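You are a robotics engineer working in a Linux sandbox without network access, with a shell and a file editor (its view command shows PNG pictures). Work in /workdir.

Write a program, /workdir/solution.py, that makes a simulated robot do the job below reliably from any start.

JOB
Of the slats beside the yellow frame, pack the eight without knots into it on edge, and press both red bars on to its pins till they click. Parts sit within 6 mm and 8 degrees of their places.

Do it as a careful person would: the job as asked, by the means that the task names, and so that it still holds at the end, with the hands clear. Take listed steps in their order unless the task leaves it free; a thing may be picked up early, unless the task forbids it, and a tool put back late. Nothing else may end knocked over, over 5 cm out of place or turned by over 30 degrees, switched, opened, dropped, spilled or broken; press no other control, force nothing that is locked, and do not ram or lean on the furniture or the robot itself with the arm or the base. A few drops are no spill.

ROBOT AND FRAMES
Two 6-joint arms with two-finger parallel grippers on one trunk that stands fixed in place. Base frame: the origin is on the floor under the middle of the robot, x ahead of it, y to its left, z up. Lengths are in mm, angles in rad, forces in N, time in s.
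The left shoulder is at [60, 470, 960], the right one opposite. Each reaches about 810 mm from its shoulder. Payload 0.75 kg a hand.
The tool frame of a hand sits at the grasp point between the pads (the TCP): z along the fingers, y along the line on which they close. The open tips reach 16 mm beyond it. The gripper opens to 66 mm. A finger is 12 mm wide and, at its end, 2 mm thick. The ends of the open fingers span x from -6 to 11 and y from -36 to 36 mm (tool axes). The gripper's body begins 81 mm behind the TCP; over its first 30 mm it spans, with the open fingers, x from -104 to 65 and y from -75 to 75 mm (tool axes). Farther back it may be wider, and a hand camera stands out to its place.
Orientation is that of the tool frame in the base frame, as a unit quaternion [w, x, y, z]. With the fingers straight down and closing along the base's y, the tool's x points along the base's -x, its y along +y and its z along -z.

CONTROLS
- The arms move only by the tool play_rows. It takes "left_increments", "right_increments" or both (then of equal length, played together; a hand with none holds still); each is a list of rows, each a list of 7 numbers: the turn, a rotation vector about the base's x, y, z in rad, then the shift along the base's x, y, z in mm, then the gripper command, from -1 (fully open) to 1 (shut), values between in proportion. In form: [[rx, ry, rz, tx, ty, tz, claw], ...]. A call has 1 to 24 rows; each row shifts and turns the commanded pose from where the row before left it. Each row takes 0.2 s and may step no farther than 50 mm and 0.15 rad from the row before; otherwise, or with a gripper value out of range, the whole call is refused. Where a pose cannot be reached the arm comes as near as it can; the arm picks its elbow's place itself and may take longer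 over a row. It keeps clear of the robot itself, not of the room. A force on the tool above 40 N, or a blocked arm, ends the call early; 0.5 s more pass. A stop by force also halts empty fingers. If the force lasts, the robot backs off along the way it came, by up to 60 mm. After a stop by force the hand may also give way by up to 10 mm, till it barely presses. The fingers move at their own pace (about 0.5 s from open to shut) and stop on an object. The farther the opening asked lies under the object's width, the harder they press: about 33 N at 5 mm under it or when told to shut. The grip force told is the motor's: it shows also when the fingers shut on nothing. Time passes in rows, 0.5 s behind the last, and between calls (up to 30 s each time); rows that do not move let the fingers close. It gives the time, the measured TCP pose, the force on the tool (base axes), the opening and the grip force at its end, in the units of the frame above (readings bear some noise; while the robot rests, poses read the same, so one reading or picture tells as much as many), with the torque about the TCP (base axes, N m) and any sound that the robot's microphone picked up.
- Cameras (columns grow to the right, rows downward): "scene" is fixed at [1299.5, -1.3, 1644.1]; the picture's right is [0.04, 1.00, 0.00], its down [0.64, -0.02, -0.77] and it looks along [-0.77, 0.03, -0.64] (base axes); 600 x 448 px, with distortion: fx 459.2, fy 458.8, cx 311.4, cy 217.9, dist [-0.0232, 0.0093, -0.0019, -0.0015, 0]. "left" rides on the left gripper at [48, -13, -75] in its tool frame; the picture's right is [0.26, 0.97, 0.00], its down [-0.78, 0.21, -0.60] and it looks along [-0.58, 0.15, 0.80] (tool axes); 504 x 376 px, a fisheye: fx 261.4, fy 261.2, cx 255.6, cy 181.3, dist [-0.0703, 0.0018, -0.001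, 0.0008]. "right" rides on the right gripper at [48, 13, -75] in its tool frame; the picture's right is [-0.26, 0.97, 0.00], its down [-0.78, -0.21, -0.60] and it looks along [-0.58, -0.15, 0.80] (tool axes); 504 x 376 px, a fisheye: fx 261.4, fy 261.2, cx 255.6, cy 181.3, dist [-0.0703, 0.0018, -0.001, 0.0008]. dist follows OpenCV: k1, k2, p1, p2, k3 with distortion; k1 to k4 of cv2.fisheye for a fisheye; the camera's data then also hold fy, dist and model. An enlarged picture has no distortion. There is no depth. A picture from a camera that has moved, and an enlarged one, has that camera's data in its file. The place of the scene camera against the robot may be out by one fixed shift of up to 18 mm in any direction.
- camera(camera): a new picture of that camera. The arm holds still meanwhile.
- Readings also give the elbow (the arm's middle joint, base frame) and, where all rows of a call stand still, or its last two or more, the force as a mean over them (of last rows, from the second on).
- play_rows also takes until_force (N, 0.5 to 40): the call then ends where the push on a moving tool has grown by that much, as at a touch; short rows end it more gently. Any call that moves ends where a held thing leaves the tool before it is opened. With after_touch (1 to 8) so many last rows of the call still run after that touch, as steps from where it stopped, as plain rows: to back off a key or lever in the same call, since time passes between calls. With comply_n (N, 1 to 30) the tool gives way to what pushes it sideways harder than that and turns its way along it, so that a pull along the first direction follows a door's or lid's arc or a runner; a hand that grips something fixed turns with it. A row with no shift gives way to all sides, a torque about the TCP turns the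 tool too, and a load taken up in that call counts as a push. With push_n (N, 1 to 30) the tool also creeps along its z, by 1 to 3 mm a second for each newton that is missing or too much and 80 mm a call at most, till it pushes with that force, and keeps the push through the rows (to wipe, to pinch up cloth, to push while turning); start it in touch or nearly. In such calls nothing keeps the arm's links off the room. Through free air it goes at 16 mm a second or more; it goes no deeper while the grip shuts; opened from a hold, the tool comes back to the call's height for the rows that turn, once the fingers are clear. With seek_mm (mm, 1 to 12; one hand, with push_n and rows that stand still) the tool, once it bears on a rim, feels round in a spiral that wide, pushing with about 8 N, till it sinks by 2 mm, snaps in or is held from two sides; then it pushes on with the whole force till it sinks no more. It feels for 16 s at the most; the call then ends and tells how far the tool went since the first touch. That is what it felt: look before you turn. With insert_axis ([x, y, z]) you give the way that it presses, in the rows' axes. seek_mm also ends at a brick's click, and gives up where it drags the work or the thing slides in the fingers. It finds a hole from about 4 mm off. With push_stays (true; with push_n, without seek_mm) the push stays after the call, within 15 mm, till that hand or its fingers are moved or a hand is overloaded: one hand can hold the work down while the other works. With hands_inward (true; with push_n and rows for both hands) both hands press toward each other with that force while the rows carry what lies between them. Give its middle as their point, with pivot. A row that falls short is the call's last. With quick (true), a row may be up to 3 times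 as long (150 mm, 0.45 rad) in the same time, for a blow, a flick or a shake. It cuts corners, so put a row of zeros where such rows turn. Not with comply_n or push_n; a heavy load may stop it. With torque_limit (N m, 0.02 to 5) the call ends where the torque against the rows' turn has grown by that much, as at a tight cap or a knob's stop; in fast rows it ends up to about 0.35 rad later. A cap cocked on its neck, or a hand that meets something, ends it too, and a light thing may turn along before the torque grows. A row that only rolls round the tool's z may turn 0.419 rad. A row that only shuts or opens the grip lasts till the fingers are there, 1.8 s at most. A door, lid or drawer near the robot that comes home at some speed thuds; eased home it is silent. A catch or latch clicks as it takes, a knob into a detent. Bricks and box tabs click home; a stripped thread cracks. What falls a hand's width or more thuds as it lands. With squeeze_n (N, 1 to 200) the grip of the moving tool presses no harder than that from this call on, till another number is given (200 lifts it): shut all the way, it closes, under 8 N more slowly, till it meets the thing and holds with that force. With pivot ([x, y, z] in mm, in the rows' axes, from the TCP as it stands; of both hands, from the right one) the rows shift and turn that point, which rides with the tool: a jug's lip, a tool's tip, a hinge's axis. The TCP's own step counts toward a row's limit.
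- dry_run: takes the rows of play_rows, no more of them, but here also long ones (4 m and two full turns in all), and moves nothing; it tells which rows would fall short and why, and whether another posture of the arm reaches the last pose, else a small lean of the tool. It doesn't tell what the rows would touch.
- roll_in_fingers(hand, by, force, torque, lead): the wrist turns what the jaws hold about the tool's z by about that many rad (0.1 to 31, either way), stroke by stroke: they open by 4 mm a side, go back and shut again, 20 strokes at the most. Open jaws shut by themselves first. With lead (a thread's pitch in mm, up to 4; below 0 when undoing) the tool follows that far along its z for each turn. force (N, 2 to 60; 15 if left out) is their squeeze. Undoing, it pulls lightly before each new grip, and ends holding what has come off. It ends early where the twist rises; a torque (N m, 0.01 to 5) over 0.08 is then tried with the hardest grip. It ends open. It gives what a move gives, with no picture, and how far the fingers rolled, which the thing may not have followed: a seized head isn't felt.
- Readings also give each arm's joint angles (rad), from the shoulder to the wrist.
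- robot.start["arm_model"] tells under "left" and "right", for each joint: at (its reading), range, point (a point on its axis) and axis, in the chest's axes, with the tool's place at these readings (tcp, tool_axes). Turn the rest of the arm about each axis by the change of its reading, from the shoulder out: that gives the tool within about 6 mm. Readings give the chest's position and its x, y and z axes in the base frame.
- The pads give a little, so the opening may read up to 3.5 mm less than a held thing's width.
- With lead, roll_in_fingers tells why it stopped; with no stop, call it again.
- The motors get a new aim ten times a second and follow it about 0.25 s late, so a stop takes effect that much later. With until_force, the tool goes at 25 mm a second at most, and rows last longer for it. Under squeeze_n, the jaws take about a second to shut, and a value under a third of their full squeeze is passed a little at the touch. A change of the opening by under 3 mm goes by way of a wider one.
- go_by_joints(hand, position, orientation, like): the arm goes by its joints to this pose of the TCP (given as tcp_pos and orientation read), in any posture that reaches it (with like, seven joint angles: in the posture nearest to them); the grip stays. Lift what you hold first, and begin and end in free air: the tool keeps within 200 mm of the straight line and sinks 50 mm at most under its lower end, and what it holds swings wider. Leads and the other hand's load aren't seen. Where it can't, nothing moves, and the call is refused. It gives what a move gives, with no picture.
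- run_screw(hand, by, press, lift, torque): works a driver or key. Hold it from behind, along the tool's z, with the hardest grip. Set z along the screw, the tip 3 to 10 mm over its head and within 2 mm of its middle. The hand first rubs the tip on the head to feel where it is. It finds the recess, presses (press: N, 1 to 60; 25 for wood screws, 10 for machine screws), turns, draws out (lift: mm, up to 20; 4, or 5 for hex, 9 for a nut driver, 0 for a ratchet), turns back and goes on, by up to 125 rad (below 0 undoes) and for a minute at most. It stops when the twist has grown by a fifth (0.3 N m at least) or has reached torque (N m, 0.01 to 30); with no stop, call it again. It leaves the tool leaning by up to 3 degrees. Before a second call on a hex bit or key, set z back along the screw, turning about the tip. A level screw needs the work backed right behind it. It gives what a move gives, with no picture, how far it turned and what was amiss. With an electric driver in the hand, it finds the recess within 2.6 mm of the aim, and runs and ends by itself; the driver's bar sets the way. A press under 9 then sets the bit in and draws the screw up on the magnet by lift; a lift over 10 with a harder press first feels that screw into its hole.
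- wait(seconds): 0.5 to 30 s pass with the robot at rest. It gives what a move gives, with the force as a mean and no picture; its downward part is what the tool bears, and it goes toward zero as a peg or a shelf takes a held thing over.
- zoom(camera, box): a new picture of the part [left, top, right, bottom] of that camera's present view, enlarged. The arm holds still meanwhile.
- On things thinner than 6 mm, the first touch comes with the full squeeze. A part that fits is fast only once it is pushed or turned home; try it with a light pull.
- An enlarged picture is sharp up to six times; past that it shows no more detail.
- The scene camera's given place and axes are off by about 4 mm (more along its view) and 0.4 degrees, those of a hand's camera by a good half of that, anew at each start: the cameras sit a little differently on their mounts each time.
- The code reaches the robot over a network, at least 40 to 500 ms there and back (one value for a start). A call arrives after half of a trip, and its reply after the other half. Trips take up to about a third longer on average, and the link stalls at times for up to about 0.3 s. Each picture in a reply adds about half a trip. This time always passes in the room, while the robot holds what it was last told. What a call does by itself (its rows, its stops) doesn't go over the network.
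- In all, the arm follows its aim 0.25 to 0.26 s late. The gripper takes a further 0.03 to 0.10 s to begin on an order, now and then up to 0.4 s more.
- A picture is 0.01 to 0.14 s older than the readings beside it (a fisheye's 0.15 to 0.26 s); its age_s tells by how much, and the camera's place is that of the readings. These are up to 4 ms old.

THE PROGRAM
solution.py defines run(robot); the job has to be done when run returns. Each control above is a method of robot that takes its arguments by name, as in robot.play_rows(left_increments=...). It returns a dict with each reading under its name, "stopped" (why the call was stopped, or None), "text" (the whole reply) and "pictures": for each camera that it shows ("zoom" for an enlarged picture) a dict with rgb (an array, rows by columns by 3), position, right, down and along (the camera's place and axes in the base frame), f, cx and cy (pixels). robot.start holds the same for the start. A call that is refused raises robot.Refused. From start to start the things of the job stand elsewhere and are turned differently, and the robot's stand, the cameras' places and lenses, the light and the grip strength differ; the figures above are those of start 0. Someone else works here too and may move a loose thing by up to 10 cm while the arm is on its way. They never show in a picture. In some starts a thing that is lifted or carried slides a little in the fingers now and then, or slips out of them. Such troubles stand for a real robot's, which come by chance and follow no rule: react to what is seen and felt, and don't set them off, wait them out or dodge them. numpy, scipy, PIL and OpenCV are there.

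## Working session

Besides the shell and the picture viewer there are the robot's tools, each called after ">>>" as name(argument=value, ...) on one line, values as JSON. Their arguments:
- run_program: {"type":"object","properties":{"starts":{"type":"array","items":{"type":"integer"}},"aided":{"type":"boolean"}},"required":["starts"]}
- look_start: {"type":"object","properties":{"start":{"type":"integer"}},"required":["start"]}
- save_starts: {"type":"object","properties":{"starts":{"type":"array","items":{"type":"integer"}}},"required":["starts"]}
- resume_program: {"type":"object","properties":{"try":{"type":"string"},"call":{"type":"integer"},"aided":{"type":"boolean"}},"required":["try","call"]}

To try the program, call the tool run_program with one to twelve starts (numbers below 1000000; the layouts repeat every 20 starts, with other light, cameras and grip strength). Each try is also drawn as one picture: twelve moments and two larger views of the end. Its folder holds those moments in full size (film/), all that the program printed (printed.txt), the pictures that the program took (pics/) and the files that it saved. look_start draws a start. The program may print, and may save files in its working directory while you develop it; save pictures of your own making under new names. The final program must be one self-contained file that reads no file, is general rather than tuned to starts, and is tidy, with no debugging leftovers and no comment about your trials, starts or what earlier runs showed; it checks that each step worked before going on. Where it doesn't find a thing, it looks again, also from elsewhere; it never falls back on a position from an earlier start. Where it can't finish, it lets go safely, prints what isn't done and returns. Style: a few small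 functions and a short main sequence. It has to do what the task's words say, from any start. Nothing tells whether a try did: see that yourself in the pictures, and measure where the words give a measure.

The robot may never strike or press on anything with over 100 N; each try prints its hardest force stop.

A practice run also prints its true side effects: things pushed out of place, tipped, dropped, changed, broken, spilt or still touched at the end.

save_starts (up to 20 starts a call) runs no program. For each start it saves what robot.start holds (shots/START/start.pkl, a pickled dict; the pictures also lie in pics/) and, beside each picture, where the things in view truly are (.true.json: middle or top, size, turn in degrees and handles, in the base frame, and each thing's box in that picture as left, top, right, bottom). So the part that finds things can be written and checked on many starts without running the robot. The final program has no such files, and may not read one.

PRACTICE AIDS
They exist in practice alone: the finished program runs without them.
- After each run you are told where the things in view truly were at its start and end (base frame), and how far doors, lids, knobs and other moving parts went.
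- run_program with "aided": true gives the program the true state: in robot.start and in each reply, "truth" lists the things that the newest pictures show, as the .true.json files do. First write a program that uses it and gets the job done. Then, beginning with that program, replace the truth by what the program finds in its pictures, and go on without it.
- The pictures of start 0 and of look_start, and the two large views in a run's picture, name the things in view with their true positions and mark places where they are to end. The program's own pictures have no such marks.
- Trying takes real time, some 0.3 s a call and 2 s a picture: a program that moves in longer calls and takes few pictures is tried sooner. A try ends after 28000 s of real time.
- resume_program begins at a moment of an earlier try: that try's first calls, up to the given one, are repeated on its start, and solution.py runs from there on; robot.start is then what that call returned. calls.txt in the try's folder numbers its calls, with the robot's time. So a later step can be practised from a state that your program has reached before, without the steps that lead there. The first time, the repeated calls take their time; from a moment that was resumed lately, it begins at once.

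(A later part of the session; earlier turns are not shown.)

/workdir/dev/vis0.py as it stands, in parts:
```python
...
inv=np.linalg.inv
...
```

```bash
cd /workdir; mkdir -p src; cat > src/10_geom.py <<'EOF'
import itertools

import cv2
import numpy as np
from numpy.linalg import inv, norm
from scipy.spatial.transform import Rotation


# ---------------------------------------------------------------- poses (4 x 4 matrices, mm and rad)

def rx(a):
    return np.array([[1, 0, 0], [0, np.cos(a), -np.sin(a)], [0, np.sin(a), np.cos(a)]])


def ry(a):
    return np.array([[np.cos(a), 0, np.sin(a)], [0, 1, 0], [-np.sin(a), 0, np.cos(a)]])


def rz(a):
    return np.array([[np.cos(a), -np.sin(a), 0], [np.sin(a), np.cos(a), 0], [0, 0, 1]])


def pose(position=(0, 0, 0), axes=np.eye(3)):
    T = np.eye(4)
    T[:3, :3], T[:3, 3] = axes, position
    return T


def apply(T, points):
    return np.asarray(points) @ T[:3, :3].T + T[:3, 3]


def nudged(T, step):
    """T turned about its own origin by step[:3] and shifted by step[3:], both in the outer axes."""
    return pose(T[:3, 3] + step[3:], Rotation.from_rotvec(step[:3]).as_matrix() @ T[:3, :3])


def shifted(T, shift):
    return pose(T[:3, 3] + shift, T[:3, :3])


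def step_between(A, B):
    return np.r_[Rotation.from_matrix(B[:3, :3] @ A[:3, :3].T).as_rotvec(), B[:3, 3] - A[:3, 3]]


def heading(T):
    return np.arctan2(T[1, 0], T[0, 0])


def spread(turn, shift):
    """A covariance for step_between() from standard deviations, one number or three for each half."""
    return np.diag(np.r_[np.broadcast_to(turn, 3), np.broadcast_to(shift, 3)] ** 2.0)


class Trouble(Exception):
    """A step did not work."""

EOF
cat > src/20_parts.py <<'EOF'

# ---------------------------------------------------------------- the parts

def yellow(rgb):
    return np.clip(((rgb[..., :2].min(-1) - rgb[..., 2]) / (rgb.sum(-1) + 30) - 0.09) / 0.05, 0, 1)


def red(rgb):
    return np.clip(((rgb[..., 0] - rgb[..., 1:].max(-1)) / (rgb.sum(-1) + 30) - 0.14) / 0.08, 0, 1)


def wood(rgb):
    warm = (rgb[..., 0] - rgb[..., 2] + np.clip(rgb[..., 0] - 225, 0, 20)) / (rgb.sum(-1) + 30)
    return np.clip(warm / 0.03, 0, 1) * np.clip((rgb[..., 0] - 60) / 30, 0, 1) * (1 - yellow(rgb)) * (1 - red(rgb))


class Solid:
    """A part made of boxes, with its colour and with points along its edges."""

    def __init__(self, boxes, colour):
        self.boxes, self.colour = np.sort(np.array(boxes, float), axis=1), colour
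        self.size = np.ptp(self.boxes.reshape(-1, 3), axis=0)
        self.corners = np.array([c for box in self.boxes for c in itertools.product(*box.T)])
        rows = []
        for box, axis, u, v in itertools.product(self.boxes, range(3), (0, 1), (0, 1)):
            along, a, b = np.roll(np.eye(3), -axis, axis=0)
            count = max(1, int(np.ptp(box @ along) / 3.5))
            for t in (np.arange(count) + 0.5) / count:
                point = (box[0] + t * (box[1] - box[0])) * along + box[u] * a + box[v] * b
                rows.append([point, along, (2 * u - 1) * a + (2 * v - 1) * b])
        self.edges = np.array(rows).transpose(1, 0, 2)

    def hit(self, eye, points, until=np.inf):
        """Which rays from the eye through these points meet the solid (before until, 1 being the point)."""
        t = (self.boxes[None] - eye) / (points - eye + 1e-9)[:, None, None]
        enter, leave = t.min(2).max(-1), t.max(2).min(-1)
        return ((enter < leave) & (leave > 0) & (enter < until)).any(1)

    def outline(self, eye):
        """Points of the outline as seen from the eye, its direction there and its outward normal."""
        points, along, outward = self.edges
        normal = np.cross(points - eye, along)
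        normal *= (np.sign((normal * outward).sum(1)) / (norm(normal, axis=1) + 1e-9))[:, None]
        keep = ~self.hit(eye, points + 1.2 * normal) & self.hit(eye, points - 0.3 * normal)
        return points[keep], along[keep], normal[keep]


def block(length, width, height, colour):
    half = np.array([length, width, height]) / 2
    return Solid([[-half, half]], colour)


# Slats and bars have their origin in the middle. The frame has it on the table, with x along the packed slats.
SLAT, BAR = block(220, 50, 15, wood), block(164, 24, 16, red)
BED, GAP, POST_TOP, PIN_TOP, PIN_X = 15, 124, 66, 80, 68
FRAME = Solid([box for s in (1, -1) for box in (
    [[s * 56.5, -78, 0], [s * 80, 78, BED]],
    [[-114, s * 38, 0], [114, s * 62, 5]],
    [[s * 114, -62, 0], [s * 117, 62, 29.5]],
    [[58.3, s * 62.2, BED], [77.7, s * 78, POST_TOP]],
    [[-58.3, s * 62.2, BED], [-77.7, s * 78, POST_TOP]])], yellow)

EOF
cat > src/30_vision.py <<'EOF'

# ---------------------------------------------------------------- pictures

CONTRAST = np.array([[0.15, 0.15, 0.15], [0.6, 0, -0.6], [0.35, -0.7, 0.35]]).T


class View:
    """A picture with its camera's data."""

    def __init__(self, picture):
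        self.data, self.rgb = picture, picture["rgb"].astype(np.float32)
        axes = np.array([picture["right"], picture["down"], picture["along"]], float).T
        self.pose = pose(picture["position"], Rotation.from_matrix(axes).as_matrix())

    def pixels(self, points):
        """Where points, given in the camera's frame, show."""
        d, k = self.data, self.data.get("dist")
        if d.get("model") == "fisheye":
            r = norm(points[..., :2], axis=-1, keepdims=True) + 1e-9
            t = np.arctan2(r, points[..., 2:])
            xy = points[..., :2] / r * t * np.polyval([*k[::-1], 1], t * t)
        else:
            xy = points[..., :2] / np.maximum(points[..., 2:], 1)
            if k is not None:
                q = np.minimum((xy * xy).sum(-1, keepdims=True), 2)
                xy = xy * (1 + k[0] * q + k[1] * q * q + 2 * (xy @ [k[3], k[2]])[..., None]) + q * [k[3], k[2]]
        return xy * [d["f"], d.get("fy", d["f"])] + [d["cx"], d["cy"]]

    def project(self, points):
        return self.pixels(apply(inv(self.pose), points))

    def colours(self, uv):
        uv = uv.astype(np.float32)
        return cv2.remap(self.rgb, uv[..., 0], uv[..., 1], cv2.INTER_LINEAR)

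    def shows(self, uv, margin=0):
        return ((uv > margin) & (uv < np.array(self.rgb.shape[1::-1]) - 1 - margin)).all(-1)


def match_outline(view, solid, T, reach, hidden_by):
    """Looks for the outline of a solid, expected at T in the camera's frame, up to reach pixels to both sides.

    Gives the outline's points that are in sight, the picture's normals there and the edge found for each (or nan).
    """
    eye = inv(T)[:3, 3]
    points, along, normal = solid.outline(eye)
    uv = view.pixels(apply(T, points))
    keep = view.shows(uv, 4)
    for other, place in hidden_by:
        keep &= ~other.hit(apply(inv(place), eye), apply(inv(place), points + normal), 1)
    points, along, normal, uv = points[keep], along[keep], normal[keep], uv[keep]
    if not len(points):
        return points, uv, uv
    tangent = view.pixels(apply(T, points + along)) - uv
    tangent /= norm(tangent, axis=1, keepdims=True) + 1e-9
    across = tangent[:, ::-1] * [1, -1]
    across *= np.sign(((view.pixels(apply(T, points + normal)) - uv) * across).sum(1, keepdims=True))
    steps = np.arange(-reach - 3, reach + 3.1, 0.5)
    line = uv[:, None] + steps[:, None] * across[:, None]
    rgb = sum(view.colours(line + s * tangent[:, None]) for s in (-1.5, 0, 1.5)) / 3
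    slope = norm((rgb[:, 8:-4] - rgb[:, 4:-8]) @ CONTRAST, axis=-1)
    inside, outside = solid.colour(rgb[:, :-12]), solid.colour(rgb[:, 12:])
    peak = (slope >= np.roll(slope, 1, 1)) & (slope >= np.roll(slope, -1, 1))
    valid = (rgb[:, 12:].max(-1) > 8) & peak
    score = valid * np.minimum(slope, 40) * inside * (1 - 0.6 * outside) * np.exp(-0.5 * (steps[6:-6] / reach) ** 2)
    row, best = np.arange(len(uv)), score[:, 1:-1].argmax(1) + 1
    a, b, c = (slope[row, best + i] for i in (-1, 0, 1))
    offset = steps[6:-6][best] + 0.25 * np.clip((c - a) / (2 * b - a - c + 1e-6), -1, 1)
    offset[score[row, best] < 2] = np.nan
    clear = view.colours(uv[None] - 2 * across[None])[0].max(-1) > 60
    keep = clear | np.isfinite(offset)
    return points[keep], across[keep], (uv + offset[:, None] * across)[keep]


def fit(sights, covariance, reach):
    """Finds the unknowns x (expected: zero) that lay the outlines of solids on the edges in pictures.

    A sight is (view, solid, place, hidden_by): place(x) is the solid's pose in the camera's frame, hidden_by lists
    (solid, pose in the first one's frame). Gives x, its covariance and, for each sight, the outline's points in
    sight and which of them lie on an edge.
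    """
    x, prior = np.zeros(len(covariance)), inv(covariance)
    probes = np.diag(np.sqrt(np.diag(covariance))) * 0.01
    for reach in np.geomspace(reach, 2.5, int(3 + 2.5 * np.log(reach / 2.5))):
        rows, found = [], []
        for view, solid, place, hidden_by in sights:
            points, across, edge = match_outline(view, solid, place(x), reach, hidden_by)
            errors = [((edge - view.pixels(apply(place(x + p), points))) * across).sum(1) for p in (0, *probes)]
            rows.append(np.c_[errors[0], (errors[0] - errors[1:]).T / np.diag(probes)])
            found.append((points, np.abs(errors[0]) < 1.3))
        rows = np.vstack(rows)
        rows = rows[np.isfinite(rows[:, 0])]
        error, jacobian, dx = rows[:, 0], rows[:, 1:], 0 * x
        for _ in range(6):
            weight = 1 / (1 + ((error - jacobian @ dx) / (reach / 5)) ** 2) / (1 + reach / 2) ** 2
            information = jacobian.T @ (jacobian * weight[:, None]) + prior
            dx = np.linalg.solve(information, jacobian.T @ (weight * error) - prior @ x)
        x = x + dx
    return x, inv(information), found


def support(found):
    return found[1].sum() / max(len(found[1]), 30)


def locate(view, solid, T, covariance, reach, hidden_by=()):
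    """The pose of a solid near T in a picture of the scene camera, and the share of its outline that was found."""
    others = [(other, inv(T) @ place) for other, place in hidden_by]
    x, _, found = fit([(view, solid, lambda x: inv(view.pose) @ nudged(T, x), others)], covariance, reach)
    return nudged(T, x), support(found[0])


# ---------------------------------------------------------------- top views

def top_view(views, origin, shape, cell):
    """The level plane through origin, with x down the rows and y along them, each cell from the view that centres it."""
    grid = origin + cell * np.dstack([*np.indices(shape), np.zeros(shape)])
    image, nearest = np.zeros((*shape, 3), np.float32), np.full(shape, np.inf)
    for view in views:
        uv = view.project(grid)
        off = np.where(view.shows(uv), norm(uv / view.rgb.shape[1::-1] - 0.5, axis=-1), np.inf)
        image[off < nearest] = view.colours(uv)[off < nearest]
        nearest = np.minimum(off, nearest)
    return image


def rectangles(image, colour, length, width):
    """Yields (score, row, column, angle) for places where a rectangle of this colour and size (cells) has edges."""
    height, across = image.shape[:2]
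    side = int(np.hypot(height, across))
    layers = np.dstack([cv2.GaussianBlur(image, (0, 0), 0.7) @ CONTRAST, colour(image)]).astype(np.float32)
    best, angles = np.zeros((height, across), np.float32), np.zeros((height, across))
    for angle in np.arange(-90, 90, 1.5):
        turn = cv2.getRotationMatrix2D((across / 2, height / 2), -angle, 1)
        turn[:, 2] += (side - across) / 2, (side - height) / 2
        turned = cv2.warpAffine(layers, turn, (side, side))
        along, over = (np.minimum(sum(np.abs(cv2.Sobel(turned[..., i], -1, *d, scale=0.25)) for i in range(3)), 25)
                       for d in ((1, 0), (0, 1)))
        sides, ends = cv2.blur(along, (2, length)), cv2.blur(over, (width, 2))
        edges = np.sqrt(np.roll(sides, width // 2, 1) * np.roll(sides, -(width // 2), 1)) \
            + np.sqrt(np.roll(ends, length // 2, 0) * np.roll(ends, -(length // 2), 0))
        inner = (width - 6, length - 6)
        score = (edges - 3 * cv2.blur(along, inner)) * np.clip(cv2.blur(turned[..., 3], inner) * 2.5 - 1.5, 0, 1)
        score = cv2.warpAffine(score, turn, (across, height), flags=cv2.WARP_INVERSE_MAP | cv2.INTER_LINEAR)
        angles[score > best] = np.radians(angle)
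        best = np.maximum(best, score)
    while best.max() > 5:
        row, column = np.unravel_index(best.argmax(), best.shape)
        yield best[row, column], row, column, angles[row, column]
        box = cv2.boxPoints(((float(column), float(row)), (1.6 * width, 1.6 * length), -np.degrees(angles[row, column])))
        cv2.fillConvexPoly(best, box.astype(np.int32), 0)


def knottiness(view, T):
    """How much darker than the wood around it the darkest spot on a slat's upper face is."""
    grid = np.dstack([*np.meshgrid(np.arange(-104, 105), np.arange(-19, 20)), np.full((39, 209), 7.5)])
    rgb = view.colours(view.project(apply(T, grid)))
    usable = (yellow(rgb) < 0.5) & (rgb[..., 0] > 1.15 * rgb[..., 2])
    green = cv2.blur(rgb[..., 1], (7, 7))
    around = cv2.morphologyEx(green, cv2.MORPH_CLOSE, np.ones((1, 41)))
    return ((1 - green / (around + 1)) * cv2.erode(usable.astype(np.uint8), np.ones((7, 7)))).max()


def find_frame(view, table):
    """The frame's rough pose in a whole picture of the scene camera: where its outline has yellow inside only."""
    origin, cell = np.array([150, -500, table + 10]), 4
    mask = yellow(top_view([view], origin, (150, 250), cell))
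    row, column = np.unravel_index(cv2.blur(mask, (45, 55)).argmax(), mask.shape)
    centre = origin + [cell * row, cell * column, -10]
    shifts = np.dstack([*np.meshgrid(*[np.arange(-60, 61, 4)] * 2), np.zeros((31, 31))]).reshape(-1, 1, 3)
    guesses = []
    for angle in np.radians(np.arange(-90, 90, 4)):
        T = pose(centre, rz(angle))
        points, _, normal = (part[::3] for part in FRAME.outline(apply(inv(T), view.pose[:3, 3])))
        inner, outer = (yellow(view.colours(view.project(apply(T, points + s * normal) + shifts))) for s in (-3, 4))
        score = (inner - outer).mean(1)
        guesses.append((score.max(), angle, *shifts[score.argmax(), 0]))
    _, angle, *shift = max(guesses)
    return pose(centre + shift, rz(angle))

EOF
cat > dev/lib.py <<'EOF'
import glob,pickle,json,sys,time
from PIL import Image
for _f in sorted(glob.glob('/workdir/src/*.py')): exec(compile(open(_f).read(),_f,'exec'))
np.set_printoptions(precision=1,suppress=True,linewidth=200)
def overlay(view,items,k=1):
    im=cv2.resize(view.data['rgb'],None,fx=k,fy=k,interpolation=cv2.INTER_CUBIC)
    for T,(pts,ok) in items:
        for uv,o in zip(view.pixels(apply(T,pts)),ok):
            cv2.circle(im,tuple(int(v) for v in (uv+.5)*k),1,(0,255,0) if o else (255,0,255),-1)
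    return im
def sheet(ims,n,name='/workdir/pics/a.png'):
    w=max(i.shape[1] for i in ims); h=max(i.shape[0] for i in ims)
    W=Image.new('RGB',(w*n,h*((len(ims)+n-1)//n)))
    for k,i in enumerate(ims): W.paste(Image.fromarray(np.clip(i,0,255).astype(np.uint8)),(w*(k%n),h*(k//n)))
    W.save(name)
def load(f):
    d=json.load(open(f+'.json')); d['rgb']=np.array(Image.open(f+'.png').convert('RGB')); return d
EOF
cat > dev/t7.py <<'EOF'
exec(open('dev/lib.py').read())
ims=[]
for d in sorted(glob.glob('runs/006_*')):
    start,strips,shots,logs=pickle.load(open(d+'/log.pkl','rb')); t0=time.time()
    tr=start['truth']; ft=[t for t in tr if 'frame' in t['name']][0]
    v=View(start['pictures']['scene']); F=find_frame(v,800); t1=time.time()-t0
    F2,s=locate(View(strips[5]),FRAME,F,spread([.005,.005,.1],20),14)
    print(d,'frame',F[:3,3],F2[:3,3]-ft['centre']+[0,0,40],np.degrees(step_between(np.eye(4),F2)[:3]),ft['yaw'],round(s,2),'t',round(t1,1),[round(p['f']) for p in strips])
    views=[View(p) for p in strips[:5]]; z=F2[2,3]
    o=np.array([F2[0,3]-260,F2[1,3]-720,z+15]); im=top_view(views,o,(250,720),2)
    for solid in(SLAT,BAR):
        t0=time.time(); out=[]
        for sc,r,c,a in rectangles(im,solid.colour,int(solid.size[0]/2),int(solid.size[1]/2)):
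            T=pose(o+[2*r,2*c,-solid.size[2]/2],rz(a))
            v=min(views,key=lambda v:norm(v.project(T[:3,3])-[300,224]))
            T2,s=locate(v,solid,T,spread([.002,.002,.05],[5,5,1]),6,[(FRAME,F2)])
            t=min(tr,key=lambda t:norm(t['centre']-T2[:3,3]))
            print('  ',t['name'][:6],round(sc),round(s,2),T2[:3,3]-t['centre']-(F2[:3,3]-ft['centre']+[0,0,40]),round((np.degrees(heading(T2))-t.get('yaw',0)+90)%180-90,1),round(float(knottiness(v,T2)),2) if solid is SLAT else '',end='|')
            out.append(T2)
        print(round(time.time()-t0,1))
        for T in out: cv2.polylines(im,[((apply(T,solid.corners[[1,3,7,5]])-o)[:,1::-1]/2).astype(np.int32)],True,(0,255,0))
    ims.append(im)
sheet(ims,2)
EOF
python3 dev/t7.py | sed 's/  */ /g'
```

```text
runs/006_start10 frame [586. 104. 800.] [ 2.9 9.4 23.1] [ 0.3 0.3 -4.2] -94.0 0.92 t 7.5 [1519, 1590, 1661, 1510, 1778, 2015]
5.8
5.7
runs/006_start13 frame [530. 12. 800.] [-7.5 -2.7 13.4] [ 0.3 -0. 1.3] -89.0 0.92 t 6.8 [915, 1141, 1384, 1614, 1860, 2110]
5.6
5.4
runs/006_start17 frame [494. 28. 800.] [-15.9 -0.8 3.1] [ 0.1 0.1 -1.5] 88.0 0.98 t 6.9 [1253, 1099, 1336, 1510, 1896, 1804]
6.0
5.9
runs/006_start3 frame [502. 24. 800.] [-0.3 -9.1 6.8] [ 0.1 -0.1 -2. ] -92.0 0.85 t 6.2 [1516, 1834, 1875, 1612, 1670, 2303]
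6.1
5.8
runs/006_start5 frame [518. 68. 800.] [-3.6 -1.2 8.7] [-0. -0.2 2.8] -87.0 0.96 t 5.8 [1744, 1565, 1384, 1128, 1036, 2006]
5.6
5.4
runs/006_start7 frame [522. 92. 800.] [-1.9 1.7 13.3] [-0.2 -0.2 0.2] -90.0 0.92 t 6.9 [1841, 1647, 1372, 1041, 1054, 1944]
5.8
5.7/workdir/src/30_vision.py:140: RuntimeWarning: invalid value encountered in sqrt
  edges = np.sqrt(np.roll(sides, width // 2, 1) * np.roll(sides, -(width // 2), 1)) \
/workdir/src/30_vision.py:141: RuntimeWarning: invalid value encountered in sqrt
  + np.sqrt(np.roll(ends, length // 2, 0) * np.roll(ends, -(length // 2), 0))
```

View /workdir/pics/a.png

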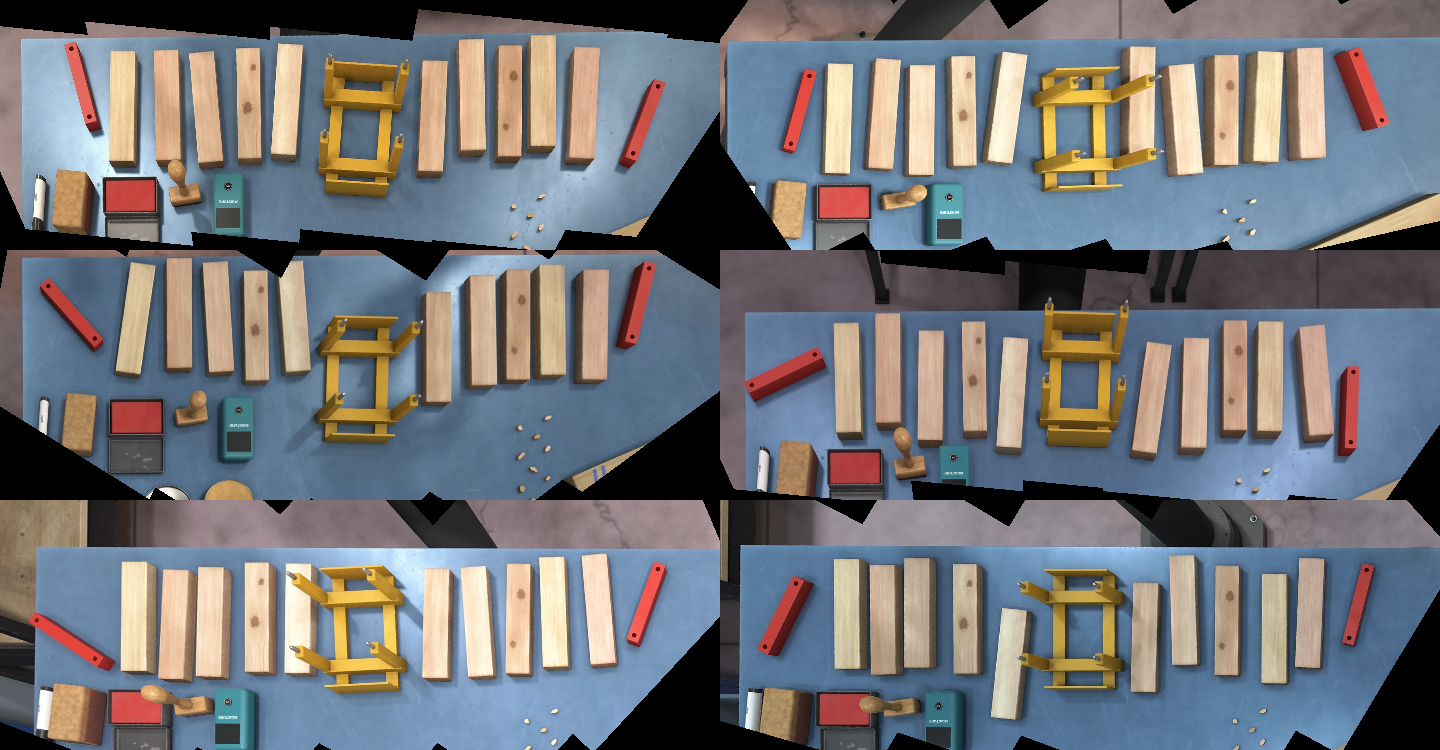

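```bash
cd /workdir && ls -la . src dev runs | head -80 && cat src/*.py
```

```text
.:
total 56
drwxr-xr-x  8 agent agent 4096 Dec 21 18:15 .
drwxr-xr-x 22 root  root  4096 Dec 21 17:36 ..
drwxr-xr-x  2 agent agent 4096 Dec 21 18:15 dev
-rw-r--r--  1 agent agent 1677 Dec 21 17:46 fitframe.py
-rw-r--r--  1 agent agent  307 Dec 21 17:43 mont.py
drwxr-xr-x  2 agent agent 4096 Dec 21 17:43 pics
drwxr-xr-x 16 agent agent 4096 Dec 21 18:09 runs
drwxr-xr-x 22 agent agent 4096 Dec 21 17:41 shots
-rw-r--r--  1 agent agent 9299 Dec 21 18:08 solution.py
drwxr-xr-x  2 agent agent 4096 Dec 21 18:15 src
drwxr-xr-x  3 agent agent 4096 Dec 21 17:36 start0

dev:
total 60
drwxr-xr-x 2 agent agent 4096 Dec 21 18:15 .
drwxr-xr-x 8 agent agent 4096 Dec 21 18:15 ..
-rw-r--r-- 1 agent agent 1288 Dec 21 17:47 base0.py
-rw-r--r-- 1 agent agent 2243 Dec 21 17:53 kin0.py
-rw-r--r-- 1 agent agent 2728 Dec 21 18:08 kin1.py
-rw-r--r-- 1 agent agent  914 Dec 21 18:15 lib.py
-rw-r--r-- 1 agent agent  689 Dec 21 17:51 t1.py
-rw-r--r-- 1 agent agent 2567 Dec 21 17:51 t2.py
-rw-r--r-- 1 agent agent  632 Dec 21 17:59 t3.py
-rw-r--r-- 1 agent agent 1799 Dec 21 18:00 t4.py
-rw-r--r-- 1 agent agent  461 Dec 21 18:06 t5.py
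-rw-r--r-- 1 agent agent 1494 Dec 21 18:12 t6.py
-rw-r--r-- 1 agent agent 1572 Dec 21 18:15 t7.py
-rw-r--r-- 1 agent agent 4464 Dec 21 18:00 vis0.py

runs:
total 64
drwxr-xr-x 16 agent agent 4096 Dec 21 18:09 .
drwxr-xr-x  8 agent agent 4096 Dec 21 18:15 ..
drwxr-xr-x  3 agent agent 4096 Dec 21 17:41 002_start1
drwxr-xr-x  4 agent agent 4096 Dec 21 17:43 003_start0
drwxr-xr-x  4 agent agent 4096 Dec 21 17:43 003_start5
drwxr-xr-x  4 agent agent 4096 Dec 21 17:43 003_start8
drwxr-xr-x  4 agent agent 4096 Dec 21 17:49 004_start0
drwxr-xr-x  4 agent agent 4096 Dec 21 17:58 005_start0
drwxr-xr-x  4 agent agent 4096 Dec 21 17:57 005_start10
drwxr-xr-x  4 agent agent 4096 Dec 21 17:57 005_start13
drwxr-xr-x  4 agent agent 4096 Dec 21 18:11 006_start10
drwxr-xr-x  4 agent agent 4096 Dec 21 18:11 006_start13
drwxr-xr-x  4 agent agent 4096 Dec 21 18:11 006_start17
drwxr-xr-x  4 agent agent 4096 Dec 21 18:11 006_start3
drwxr-xr-x  4 agent agent 4096 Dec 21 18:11 006_start5
drwxr-xr-x  4 agent agent 4096 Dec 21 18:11 006_start7

src:
total 28
drwxr-xr-x 2 agent agent 4096 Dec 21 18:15 .
drwxr-xr-x 8 agent agent 4096 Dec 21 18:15 ..
-rw-r--r-- 1 agent agent 1477 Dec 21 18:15 10_geom.py
-rw-r--r-- 1 agent agent 2921 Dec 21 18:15 20_parts.py
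-rw-r--r-- 1 agent agent 9615 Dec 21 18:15 30_vision.py
import itertools

import cv2
import numpy as np
from numpy.linalg import inv, norm
from scipy.spatial.transform import Rotation


# ---------------------------------------------------------------- poses (4 x 4 matrices, mm and rad)

def rx(a):
    return np.array([[1, 0, 0], [0, np.cos(a), -np.sin(a)], [0, np.sin(a), np.cos(a)]])


def ry(a):
    return np.array([[np.cos(a), 0, np.sin(a)], [0, 1, 0], [-np.sin(a), 0, np.cos(a)]])


def rz(a):
    return np.array([[np.cos(a), -np.sin(a), 0], [np.sin(a), np.cos(a), 0], [0, 0, 1]])


def pose(position=(0, 0, 0), axes=np.eye(3)):
    T = np.eye(4)
    T[:3, :3], T[:3, 3] = axes, position
    return T


def apply(T, points):
    return np.asarray(points) @ T[:3, :3].T + T[:3, 3]


def nudged(T, step):
    """T turned about its own origin by step[:3] and shifted by step[3:], both in the outer axes."""
    return pose(T[:3, 3] + step[3:], Rotation.from_rotvec(step[:3]).as_matrix() @ T[:3, :3])


def shifted(T, shift):
    return pose(T[:3, 3] + shift, T[:3, :3])


def step_between(A, B):
    return np.r_[Rotation.from_matrix(B[:3, :3] @ A[:3, :3].T).as_rotvec(), B[:3, 3] - A[:3, 3]]


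def heading(T):
    return np.arctan2(T[1, 0], T[0, 0])


def spread(turn, shift):
    """A covariance for step_between() from standard deviations, one number or three for each half."""
    return np.diag(np.r_[np.broadcast_to(turn, 3), np.broadcast_to(shift, 3)] ** 2.0)


class Trouble(Exception):
    """A step did not work."""


# ---------------------------------------------------------------- the parts

def yellow(rgb):
    return np.clip(((rgb[..., :2].min(-1) - rgb[..., 2]) / (rgb.sum(-1) + 30) - 0.09) / 0.05, 0, 1)


def red(rgb):
    return np.clip(((rgb[..., 0] - rgb[..., 1:].max(-1)) / (rgb.sum(-1) + 30) - 0.14) / 0.08, 0, 1)


def wood(rgb):
    warm = (rgb[..., 0] - rgb[..., 2] + np.clip(rgb[..., 0] - 225, 0, 20)) / (rgb.sum(-1) + 30)
    return np.clip(warm / 0.03, 0, 1) * np.clip((rgb[..., 0] - 60) / 30, 0, 1) * (1 - yellow(rgb)) * (1 - red(rgb))


class Solid:
    """A part made of boxes, with its colour and with points along its edges."""

    def __init__(self, boxes, colour):
        self.boxes, self.colour = np.sort(np.array(boxes, float), axis=1), colour
        self.size = np.ptp(self.boxes.reshape(-1, 3), axis=0)
        self.corners = np.array([c for box in self.boxes for c in itertools.product(*box.T)])
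        rows = []
        for box, axis, u, v in itertools.product(self.boxes, range(3), (0, 1), (0, 1)):
            along, a, b = np.roll(np.eye(3), -axis, axis=0)
            count = max(1, int(np.ptp(box @ along) / 3.5))
            for t in (np.arange(count) + 0.5) / count:
                point = (box[0] + t * (box[1] - box[0])) * along + box[u] * a + box[v] * b
                rows.append([point, along, (2 * u - 1) * a + (2 * v - 1) * b])
        self.edges = np.array(rows).transpose(1, 0, 2)

    def hit(self, eye, points, until=np.inf):
        """Which rays from the eye through these points meet the solid (before until, 1 being the point)."""
        t = (self.boxes[None] - eye) / (points - eye + 1e-9)[:, None, None]
        enter, leave = t.min(2).max(-1), t.max(2).min(-1)
        return ((enter < leave) & (leave > 0) & (enter < until)).any(1)

    def outline(self, eye):
        """Points of the outline as seen from the eye, its direction there and its outward normal."""
        points, along, outward = self.edges
        normal = np.cross(points - eye, along)
        normal *= (np.sign((normal * outward).sum(1)) / (norm(normal, axis=1) + 1e-9))[:, None]
        keep = ~self.hit(eye, points + 1.2 * normal) & self.hit(eye, points - 0.3 * normal)
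        return points[keep], along[keep], normal[keep]


def block(length, width, height, colour):
    half = np.array([length, width, height]) / 2
    return Solid([[-half, half]], colour)


# Slats and bars have their origin in the middle. The frame has it on the table, with x along the packed slats.
SLAT, BAR = block(220, 50, 15, wood), block(164, 24, 16, red)
BED, GAP, POST_TOP, PIN_TOP, PIN_X = 15, 124, 66, 80, 68
FRAME = Solid([box for s in (1, -1) for box in (
    [[s * 56.5, -78, 0], [s * 80, 78, BED]],
    [[-114, s * 38, 0], [114, s * 62, 5]],
    [[s * 114, -62, 0], [s * 117, 62, 29.5]],
    [[58.3, s * 62.2, BED], [77.7, s * 78, POST_TOP]],
    [[-58.3, s * 62.2, BED], [-77.7, s * 78, POST_TOP]])], yellow)


# ---------------------------------------------------------------- pictures

CONTRAST = np.array([[0.15, 0.15, 0.15], [0.6, 0, -0.6], [0.35, -0.7, 0.35]]).T


class View:
    """A picture with its camera's data."""

    def __init__(self, picture):
        self.data, self.rgb = picture, picture["rgb"].astype(np.float32)
        axes = np.array([picture["right"], picture["down"], picture["along"]], float).T
        self.pose = pose(picture["position"], Rotation.from_matrix(axes).as_matrix())

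    def pixels(self, points):
        """Where points, given in the camera's frame, show."""
        d, k = self.data, self.data.get("dist")
        if d.get("model") == "fisheye":
            r = norm(points[..., :2], axis=-1, keepdims=True) + 1e-9
            t = np.arctan2(r, points[..., 2:])
            xy = points[..., :2] / r * t * np.polyval([*k[::-1], 1], t * t)
        else:
            xy = points[..., :2] / np.maximum(points[..., 2:], 1)
            if k is not None:
                q = np.minimum((xy * xy).sum(-1, keepdims=True), 2)
                xy = xy * (1 + k[0] * q + k[1] * q * q + 2 * (xy @ [k[3], k[2]])[..., None]) + q * [k[3], k[2]]
        return xy * [d["f"], d.get("fy", d["f"])] + [d["cx"], d["cy"]]

    def project(self, points):
        return self.pixels(apply(inv(self.pose), points))

    def colours(self, uv):
        uv = uv.astype(np.float32)
        return cv2.remap(self.rgb, uv[..., 0], uv[..., 1], cv2.INTER_LINEAR)

    def shows(self, uv, margin=0):
        return ((uv > margin) & (uv < np.array(self.rgb.shape[1::-1]) - 1 - margin)).all(-1)


def match_outline(view, solid, T, reach, hidden_by):
    """Looks for the outline of a solid, expected at T in the camera's frame, up to reach pixels to both sides.

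    Gives the outline's points that are in sight, the picture's normals there and the edge found for each (or nan).
    """
    eye = inv(T)[:3, 3]
    points, along, normal = solid.outline(eye)
    uv = view.pixels(apply(T, points))
    keep = view.shows(uv, 4)
    for other, place in hidden_by:
        keep &= ~other.hit(apply(inv(place), eye), apply(inv(place), points + normal), 1)
    points, along, normal, uv = points[keep], along[keep], normal[keep], uv[keep]
    if not len(points):
        return points, uv, uv
    tangent = view.pixels(apply(T, points + along)) - uv
    tangent /= norm(tangent, axis=1, keepdims=True) + 1e-9
    across = tangent[:, ::-1] * [1, -1]
    across *= np.sign(((view.pixels(apply(T, points + normal)) - uv) * across).sum(1, keepdims=True))
    steps = np.arange(-reach - 3, reach + 3.1, 0.5)
    line = uv[:, None] + steps[:, None] * across[:, None]
    rgb = sum(view.colours(line + s * tangent[:, None]) for s in (-1.5, 0, 1.5)) / 3
    slope = norm((rgb[:, 8:-4] - rgb[:, 4:-8]) @ CONTRAST, axis=-1)
    inside, outside = solid.colour(rgb[:, :-12]), solid.colour(rgb[:, 12:])
    peak = (slope >= np.roll(slope, 1, 1)) & (slope >= np.roll(slope, -1, 1))
    valid = (rgb[:, 12:].max(-1) > 8) & peak
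    score = valid * np.minimum(slope, 40) * inside * (1 - 0.6 * outside) * np.exp(-0.5 * (steps[6:-6] / reach) ** 2)
    row, best = np.arange(len(uv)), score[:, 1:-1].argmax(1) + 1
    a, b, c = (slope[row, best + i] for i in (-1, 0, 1))
    offset = steps[6:-6][best] + 0.25 * np.clip((c - a) / (2 * b - a - c + 1e-6), -1, 1)
    offset[score[row, best] < 2] = np.nan
    clear = view.colours(uv[None] - 2 * across[None])[0].max(-1) > 60
    keep = clear | np.isfinite(offset)
    return points[keep], across[keep], (uv + offset[:, None] * across)[keep]


def fit(sights, covariance, reach):
    """Finds the unknowns x (expected: zero) that lay the outlines of solids on the edges in pictures.

    A sight is (view, solid, place, hidden_by): place(x) is the solid's pose in the camera's frame, hidden_by lists
    (solid, pose in the first one's frame). Gives x, its covariance and, for each sight, the outline's points in
    sight and which of them lie on an edge.
    """
    x, prior = np.zeros(len(covariance)), inv(covariance)
    probes = np.diag(np.sqrt(np.diag(covariance))) * 0.01
    for reach in np.geomspace(reach, 2.5, int(3 + 2.5 * np.log(reach / 2.5))):
        rows, found = [], []
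        for view, solid, place, hidden_by in sights:
            points, across, edge = match_outline(view, solid, place(x), reach, hidden_by)
            errors = [((edge - view.pixels(apply(place(x + p), points))) * across).sum(1) for p in (0, *probes)]
            rows.append(np.c_[errors[0], (errors[0] - errors[1:]).T / np.diag(probes)])
            found.append((points, np.abs(errors[0]) < 1.3))
        rows = np.vstack(rows)
        rows = rows[np.isfinite(rows[:, 0])]
        error, jacobian, dx = rows[:, 0], rows[:, 1:], 0 * x
        for _ in range(6):
            weight = 1 / (1 + ((error - jacobian @ dx) / (reach / 5)) ** 2) / (1 + reach / 2) ** 2
            information = jacobian.T @ (jacobian * weight[:, None]) + prior
            dx = np.linalg.solve(information, jacobian.T @ (weight * error) - prior @ x)
        x = x + dx
    return x, inv(information), found


def support(found):
    return found[1].sum() / max(len(found[1]), 30)


def locate(view, solid, T, covariance, reach, hidden_by=()):
    """The pose of a solid near T in a picture of the scene camera, and the share of its outline that was found."""
    others = [(other, inv(T) @ place) for other, place in hidden_by]
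    x, _, found = fit([(view, solid, lambda x: inv(view.pose) @ nudged(T, x), others)], covariance, reach)
    return nudged(T, x), support(found[0])


# ---------------------------------------------------------------- top views

def top_view(views, origin, shape, cell):
    """The level plane through origin, with x down the rows and y along them, each cell from the view that centres it."""
    grid = origin + cell * np.dstack([*np.indices(shape), np.zeros(shape)])
    image, nearest = np.zeros((*shape, 3), np.float32), np.full(shape, np.inf)
    for view in views:
        uv = view.project(grid)
        off = np.where(view.shows(uv), norm(uv / view.rgb.shape[1::-1] - 0.5, axis=-1), np.inf)
        image[off < nearest] = view.colours(uv)[off < nearest]
        nearest = np.minimum(off, nearest)
    return image


def rectangles(image, colour, length, width):
    """Yields (score, row, column, angle) for places where a rectangle of this colour and size (cells) has edges."""
    height, across = image.shape[:2]
    side = int(np.hypot(height, across))
    layers = np.dstack([cv2.GaussianBlur(image, (0, 0), 0.7) @ CONTRAST, colour(image)]).astype(np.float32)
    best, angles = np.zeros((height, across), np.float32), np.zeros((height, across))
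    for angle in np.arange(-90, 90, 1.5):
        turn = cv2.getRotationMatrix2D((across / 2, height / 2), -angle, 1)
        turn[:, 2] += (side - across) / 2, (side - height) / 2
        turned = cv2.warpAffine(layers, turn, (side, side))
        along, over = (np.minimum(sum(np.abs(cv2.Sobel(turned[..., i], -1, *d, scale=0.25)) for i in range(3)), 25)
                       for d in ((1, 0), (0, 1)))
        sides, ends = cv2.blur(along, (2, length)), cv2.blur(over, (width, 2))
        edges = np.sqrt(np.roll(sides, width // 2, 1) * np.roll(sides, -(width // 2), 1)) \
            + np.sqrt(np.roll(ends, length // 2, 0) * np.roll(ends, -(length // 2), 0))
        inner = (width - 6, length - 6)
        score = (edges - 3 * cv2.blur(along, inner)) * np.clip(cv2.blur(turned[..., 3], inner) * 2.5 - 1.5, 0, 1)
        score = cv2.warpAffine(score, turn, (across, height), flags=cv2.WARP_INVERSE_MAP | cv2.INTER_LINEAR)
        angles[score > best] = np.radians(angle)
        best = np.maximum(best, score)
    while best.max() > 5:
        row, column = np.unravel_index(best.argmax(), best.shape)
        yield best[row, column], row, column, angles[row, column]
        box = cv2.boxPoints(((float(column), float(row)), (1.6 * width, 1.6 * length), -np.degrees(angles[row, column])))
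        cv2.fillConvexPoly(best, box.astype(np.int32), 0)


def knottiness(view, T):
    """How much darker than the wood around it the darkest spot on a slat's upper face is."""
    grid = np.dstack([*np.meshgrid(np.arange(-104, 105), np.arange(-19, 20)), np.full((39, 209), 7.5)])
    rgb = view.colours(view.project(apply(T, grid)))
    usable = (yellow(rgb) < 0.5) & (rgb[..., 0] > 1.15 * rgb[..., 2])
    green = cv2.blur(rgb[..., 1], (7, 7))
    around = cv2.morphologyEx(green, cv2.MORPH_CLOSE, np.ones((1, 41)))
    return ((1 - green / (around + 1)) * cv2.erode(usable.astype(np.uint8), np.ones((7, 7)))).max()


def find_frame(view, table):
    """The frame's rough pose in a whole picture of the scene camera: where its outline has yellow inside only."""
    origin, cell = np.array([150, -500, table + 10]), 4
    mask = yellow(top_view([view], origin, (150, 250), cell))
    row, column = np.unravel_index(cv2.blur(mask, (45, 55)).argmax(), mask.shape)
    centre = origin + [cell * row, cell * column, -10]
    shifts = np.dstack([*np.meshgrid(*[np.arange(-60, 61, 4)] * 2), np.zeros((31, 31))]).reshape(-1, 1, 3)
    guesses = []
    for angle in np.radians(np.arange(-90, 90, 4)):
        T = pose(centre, rz(angle))
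        points, _, normal = (part[::3] for part in FRAME.outline(apply(inv(T), view.pose[:3, 3])))
        inner, outer = (yellow(view.colours(view.project(apply(T, points + s * normal) + shifts))) for s in (-3, 4))
        score = (inner - outer).mean(1)
        guesses.append((score.max(), angle, *shifts[score.argmax(), 0]))
    _, angle, *shift = max(guesses)
    return pose(centre + shift, rz(angle))
```

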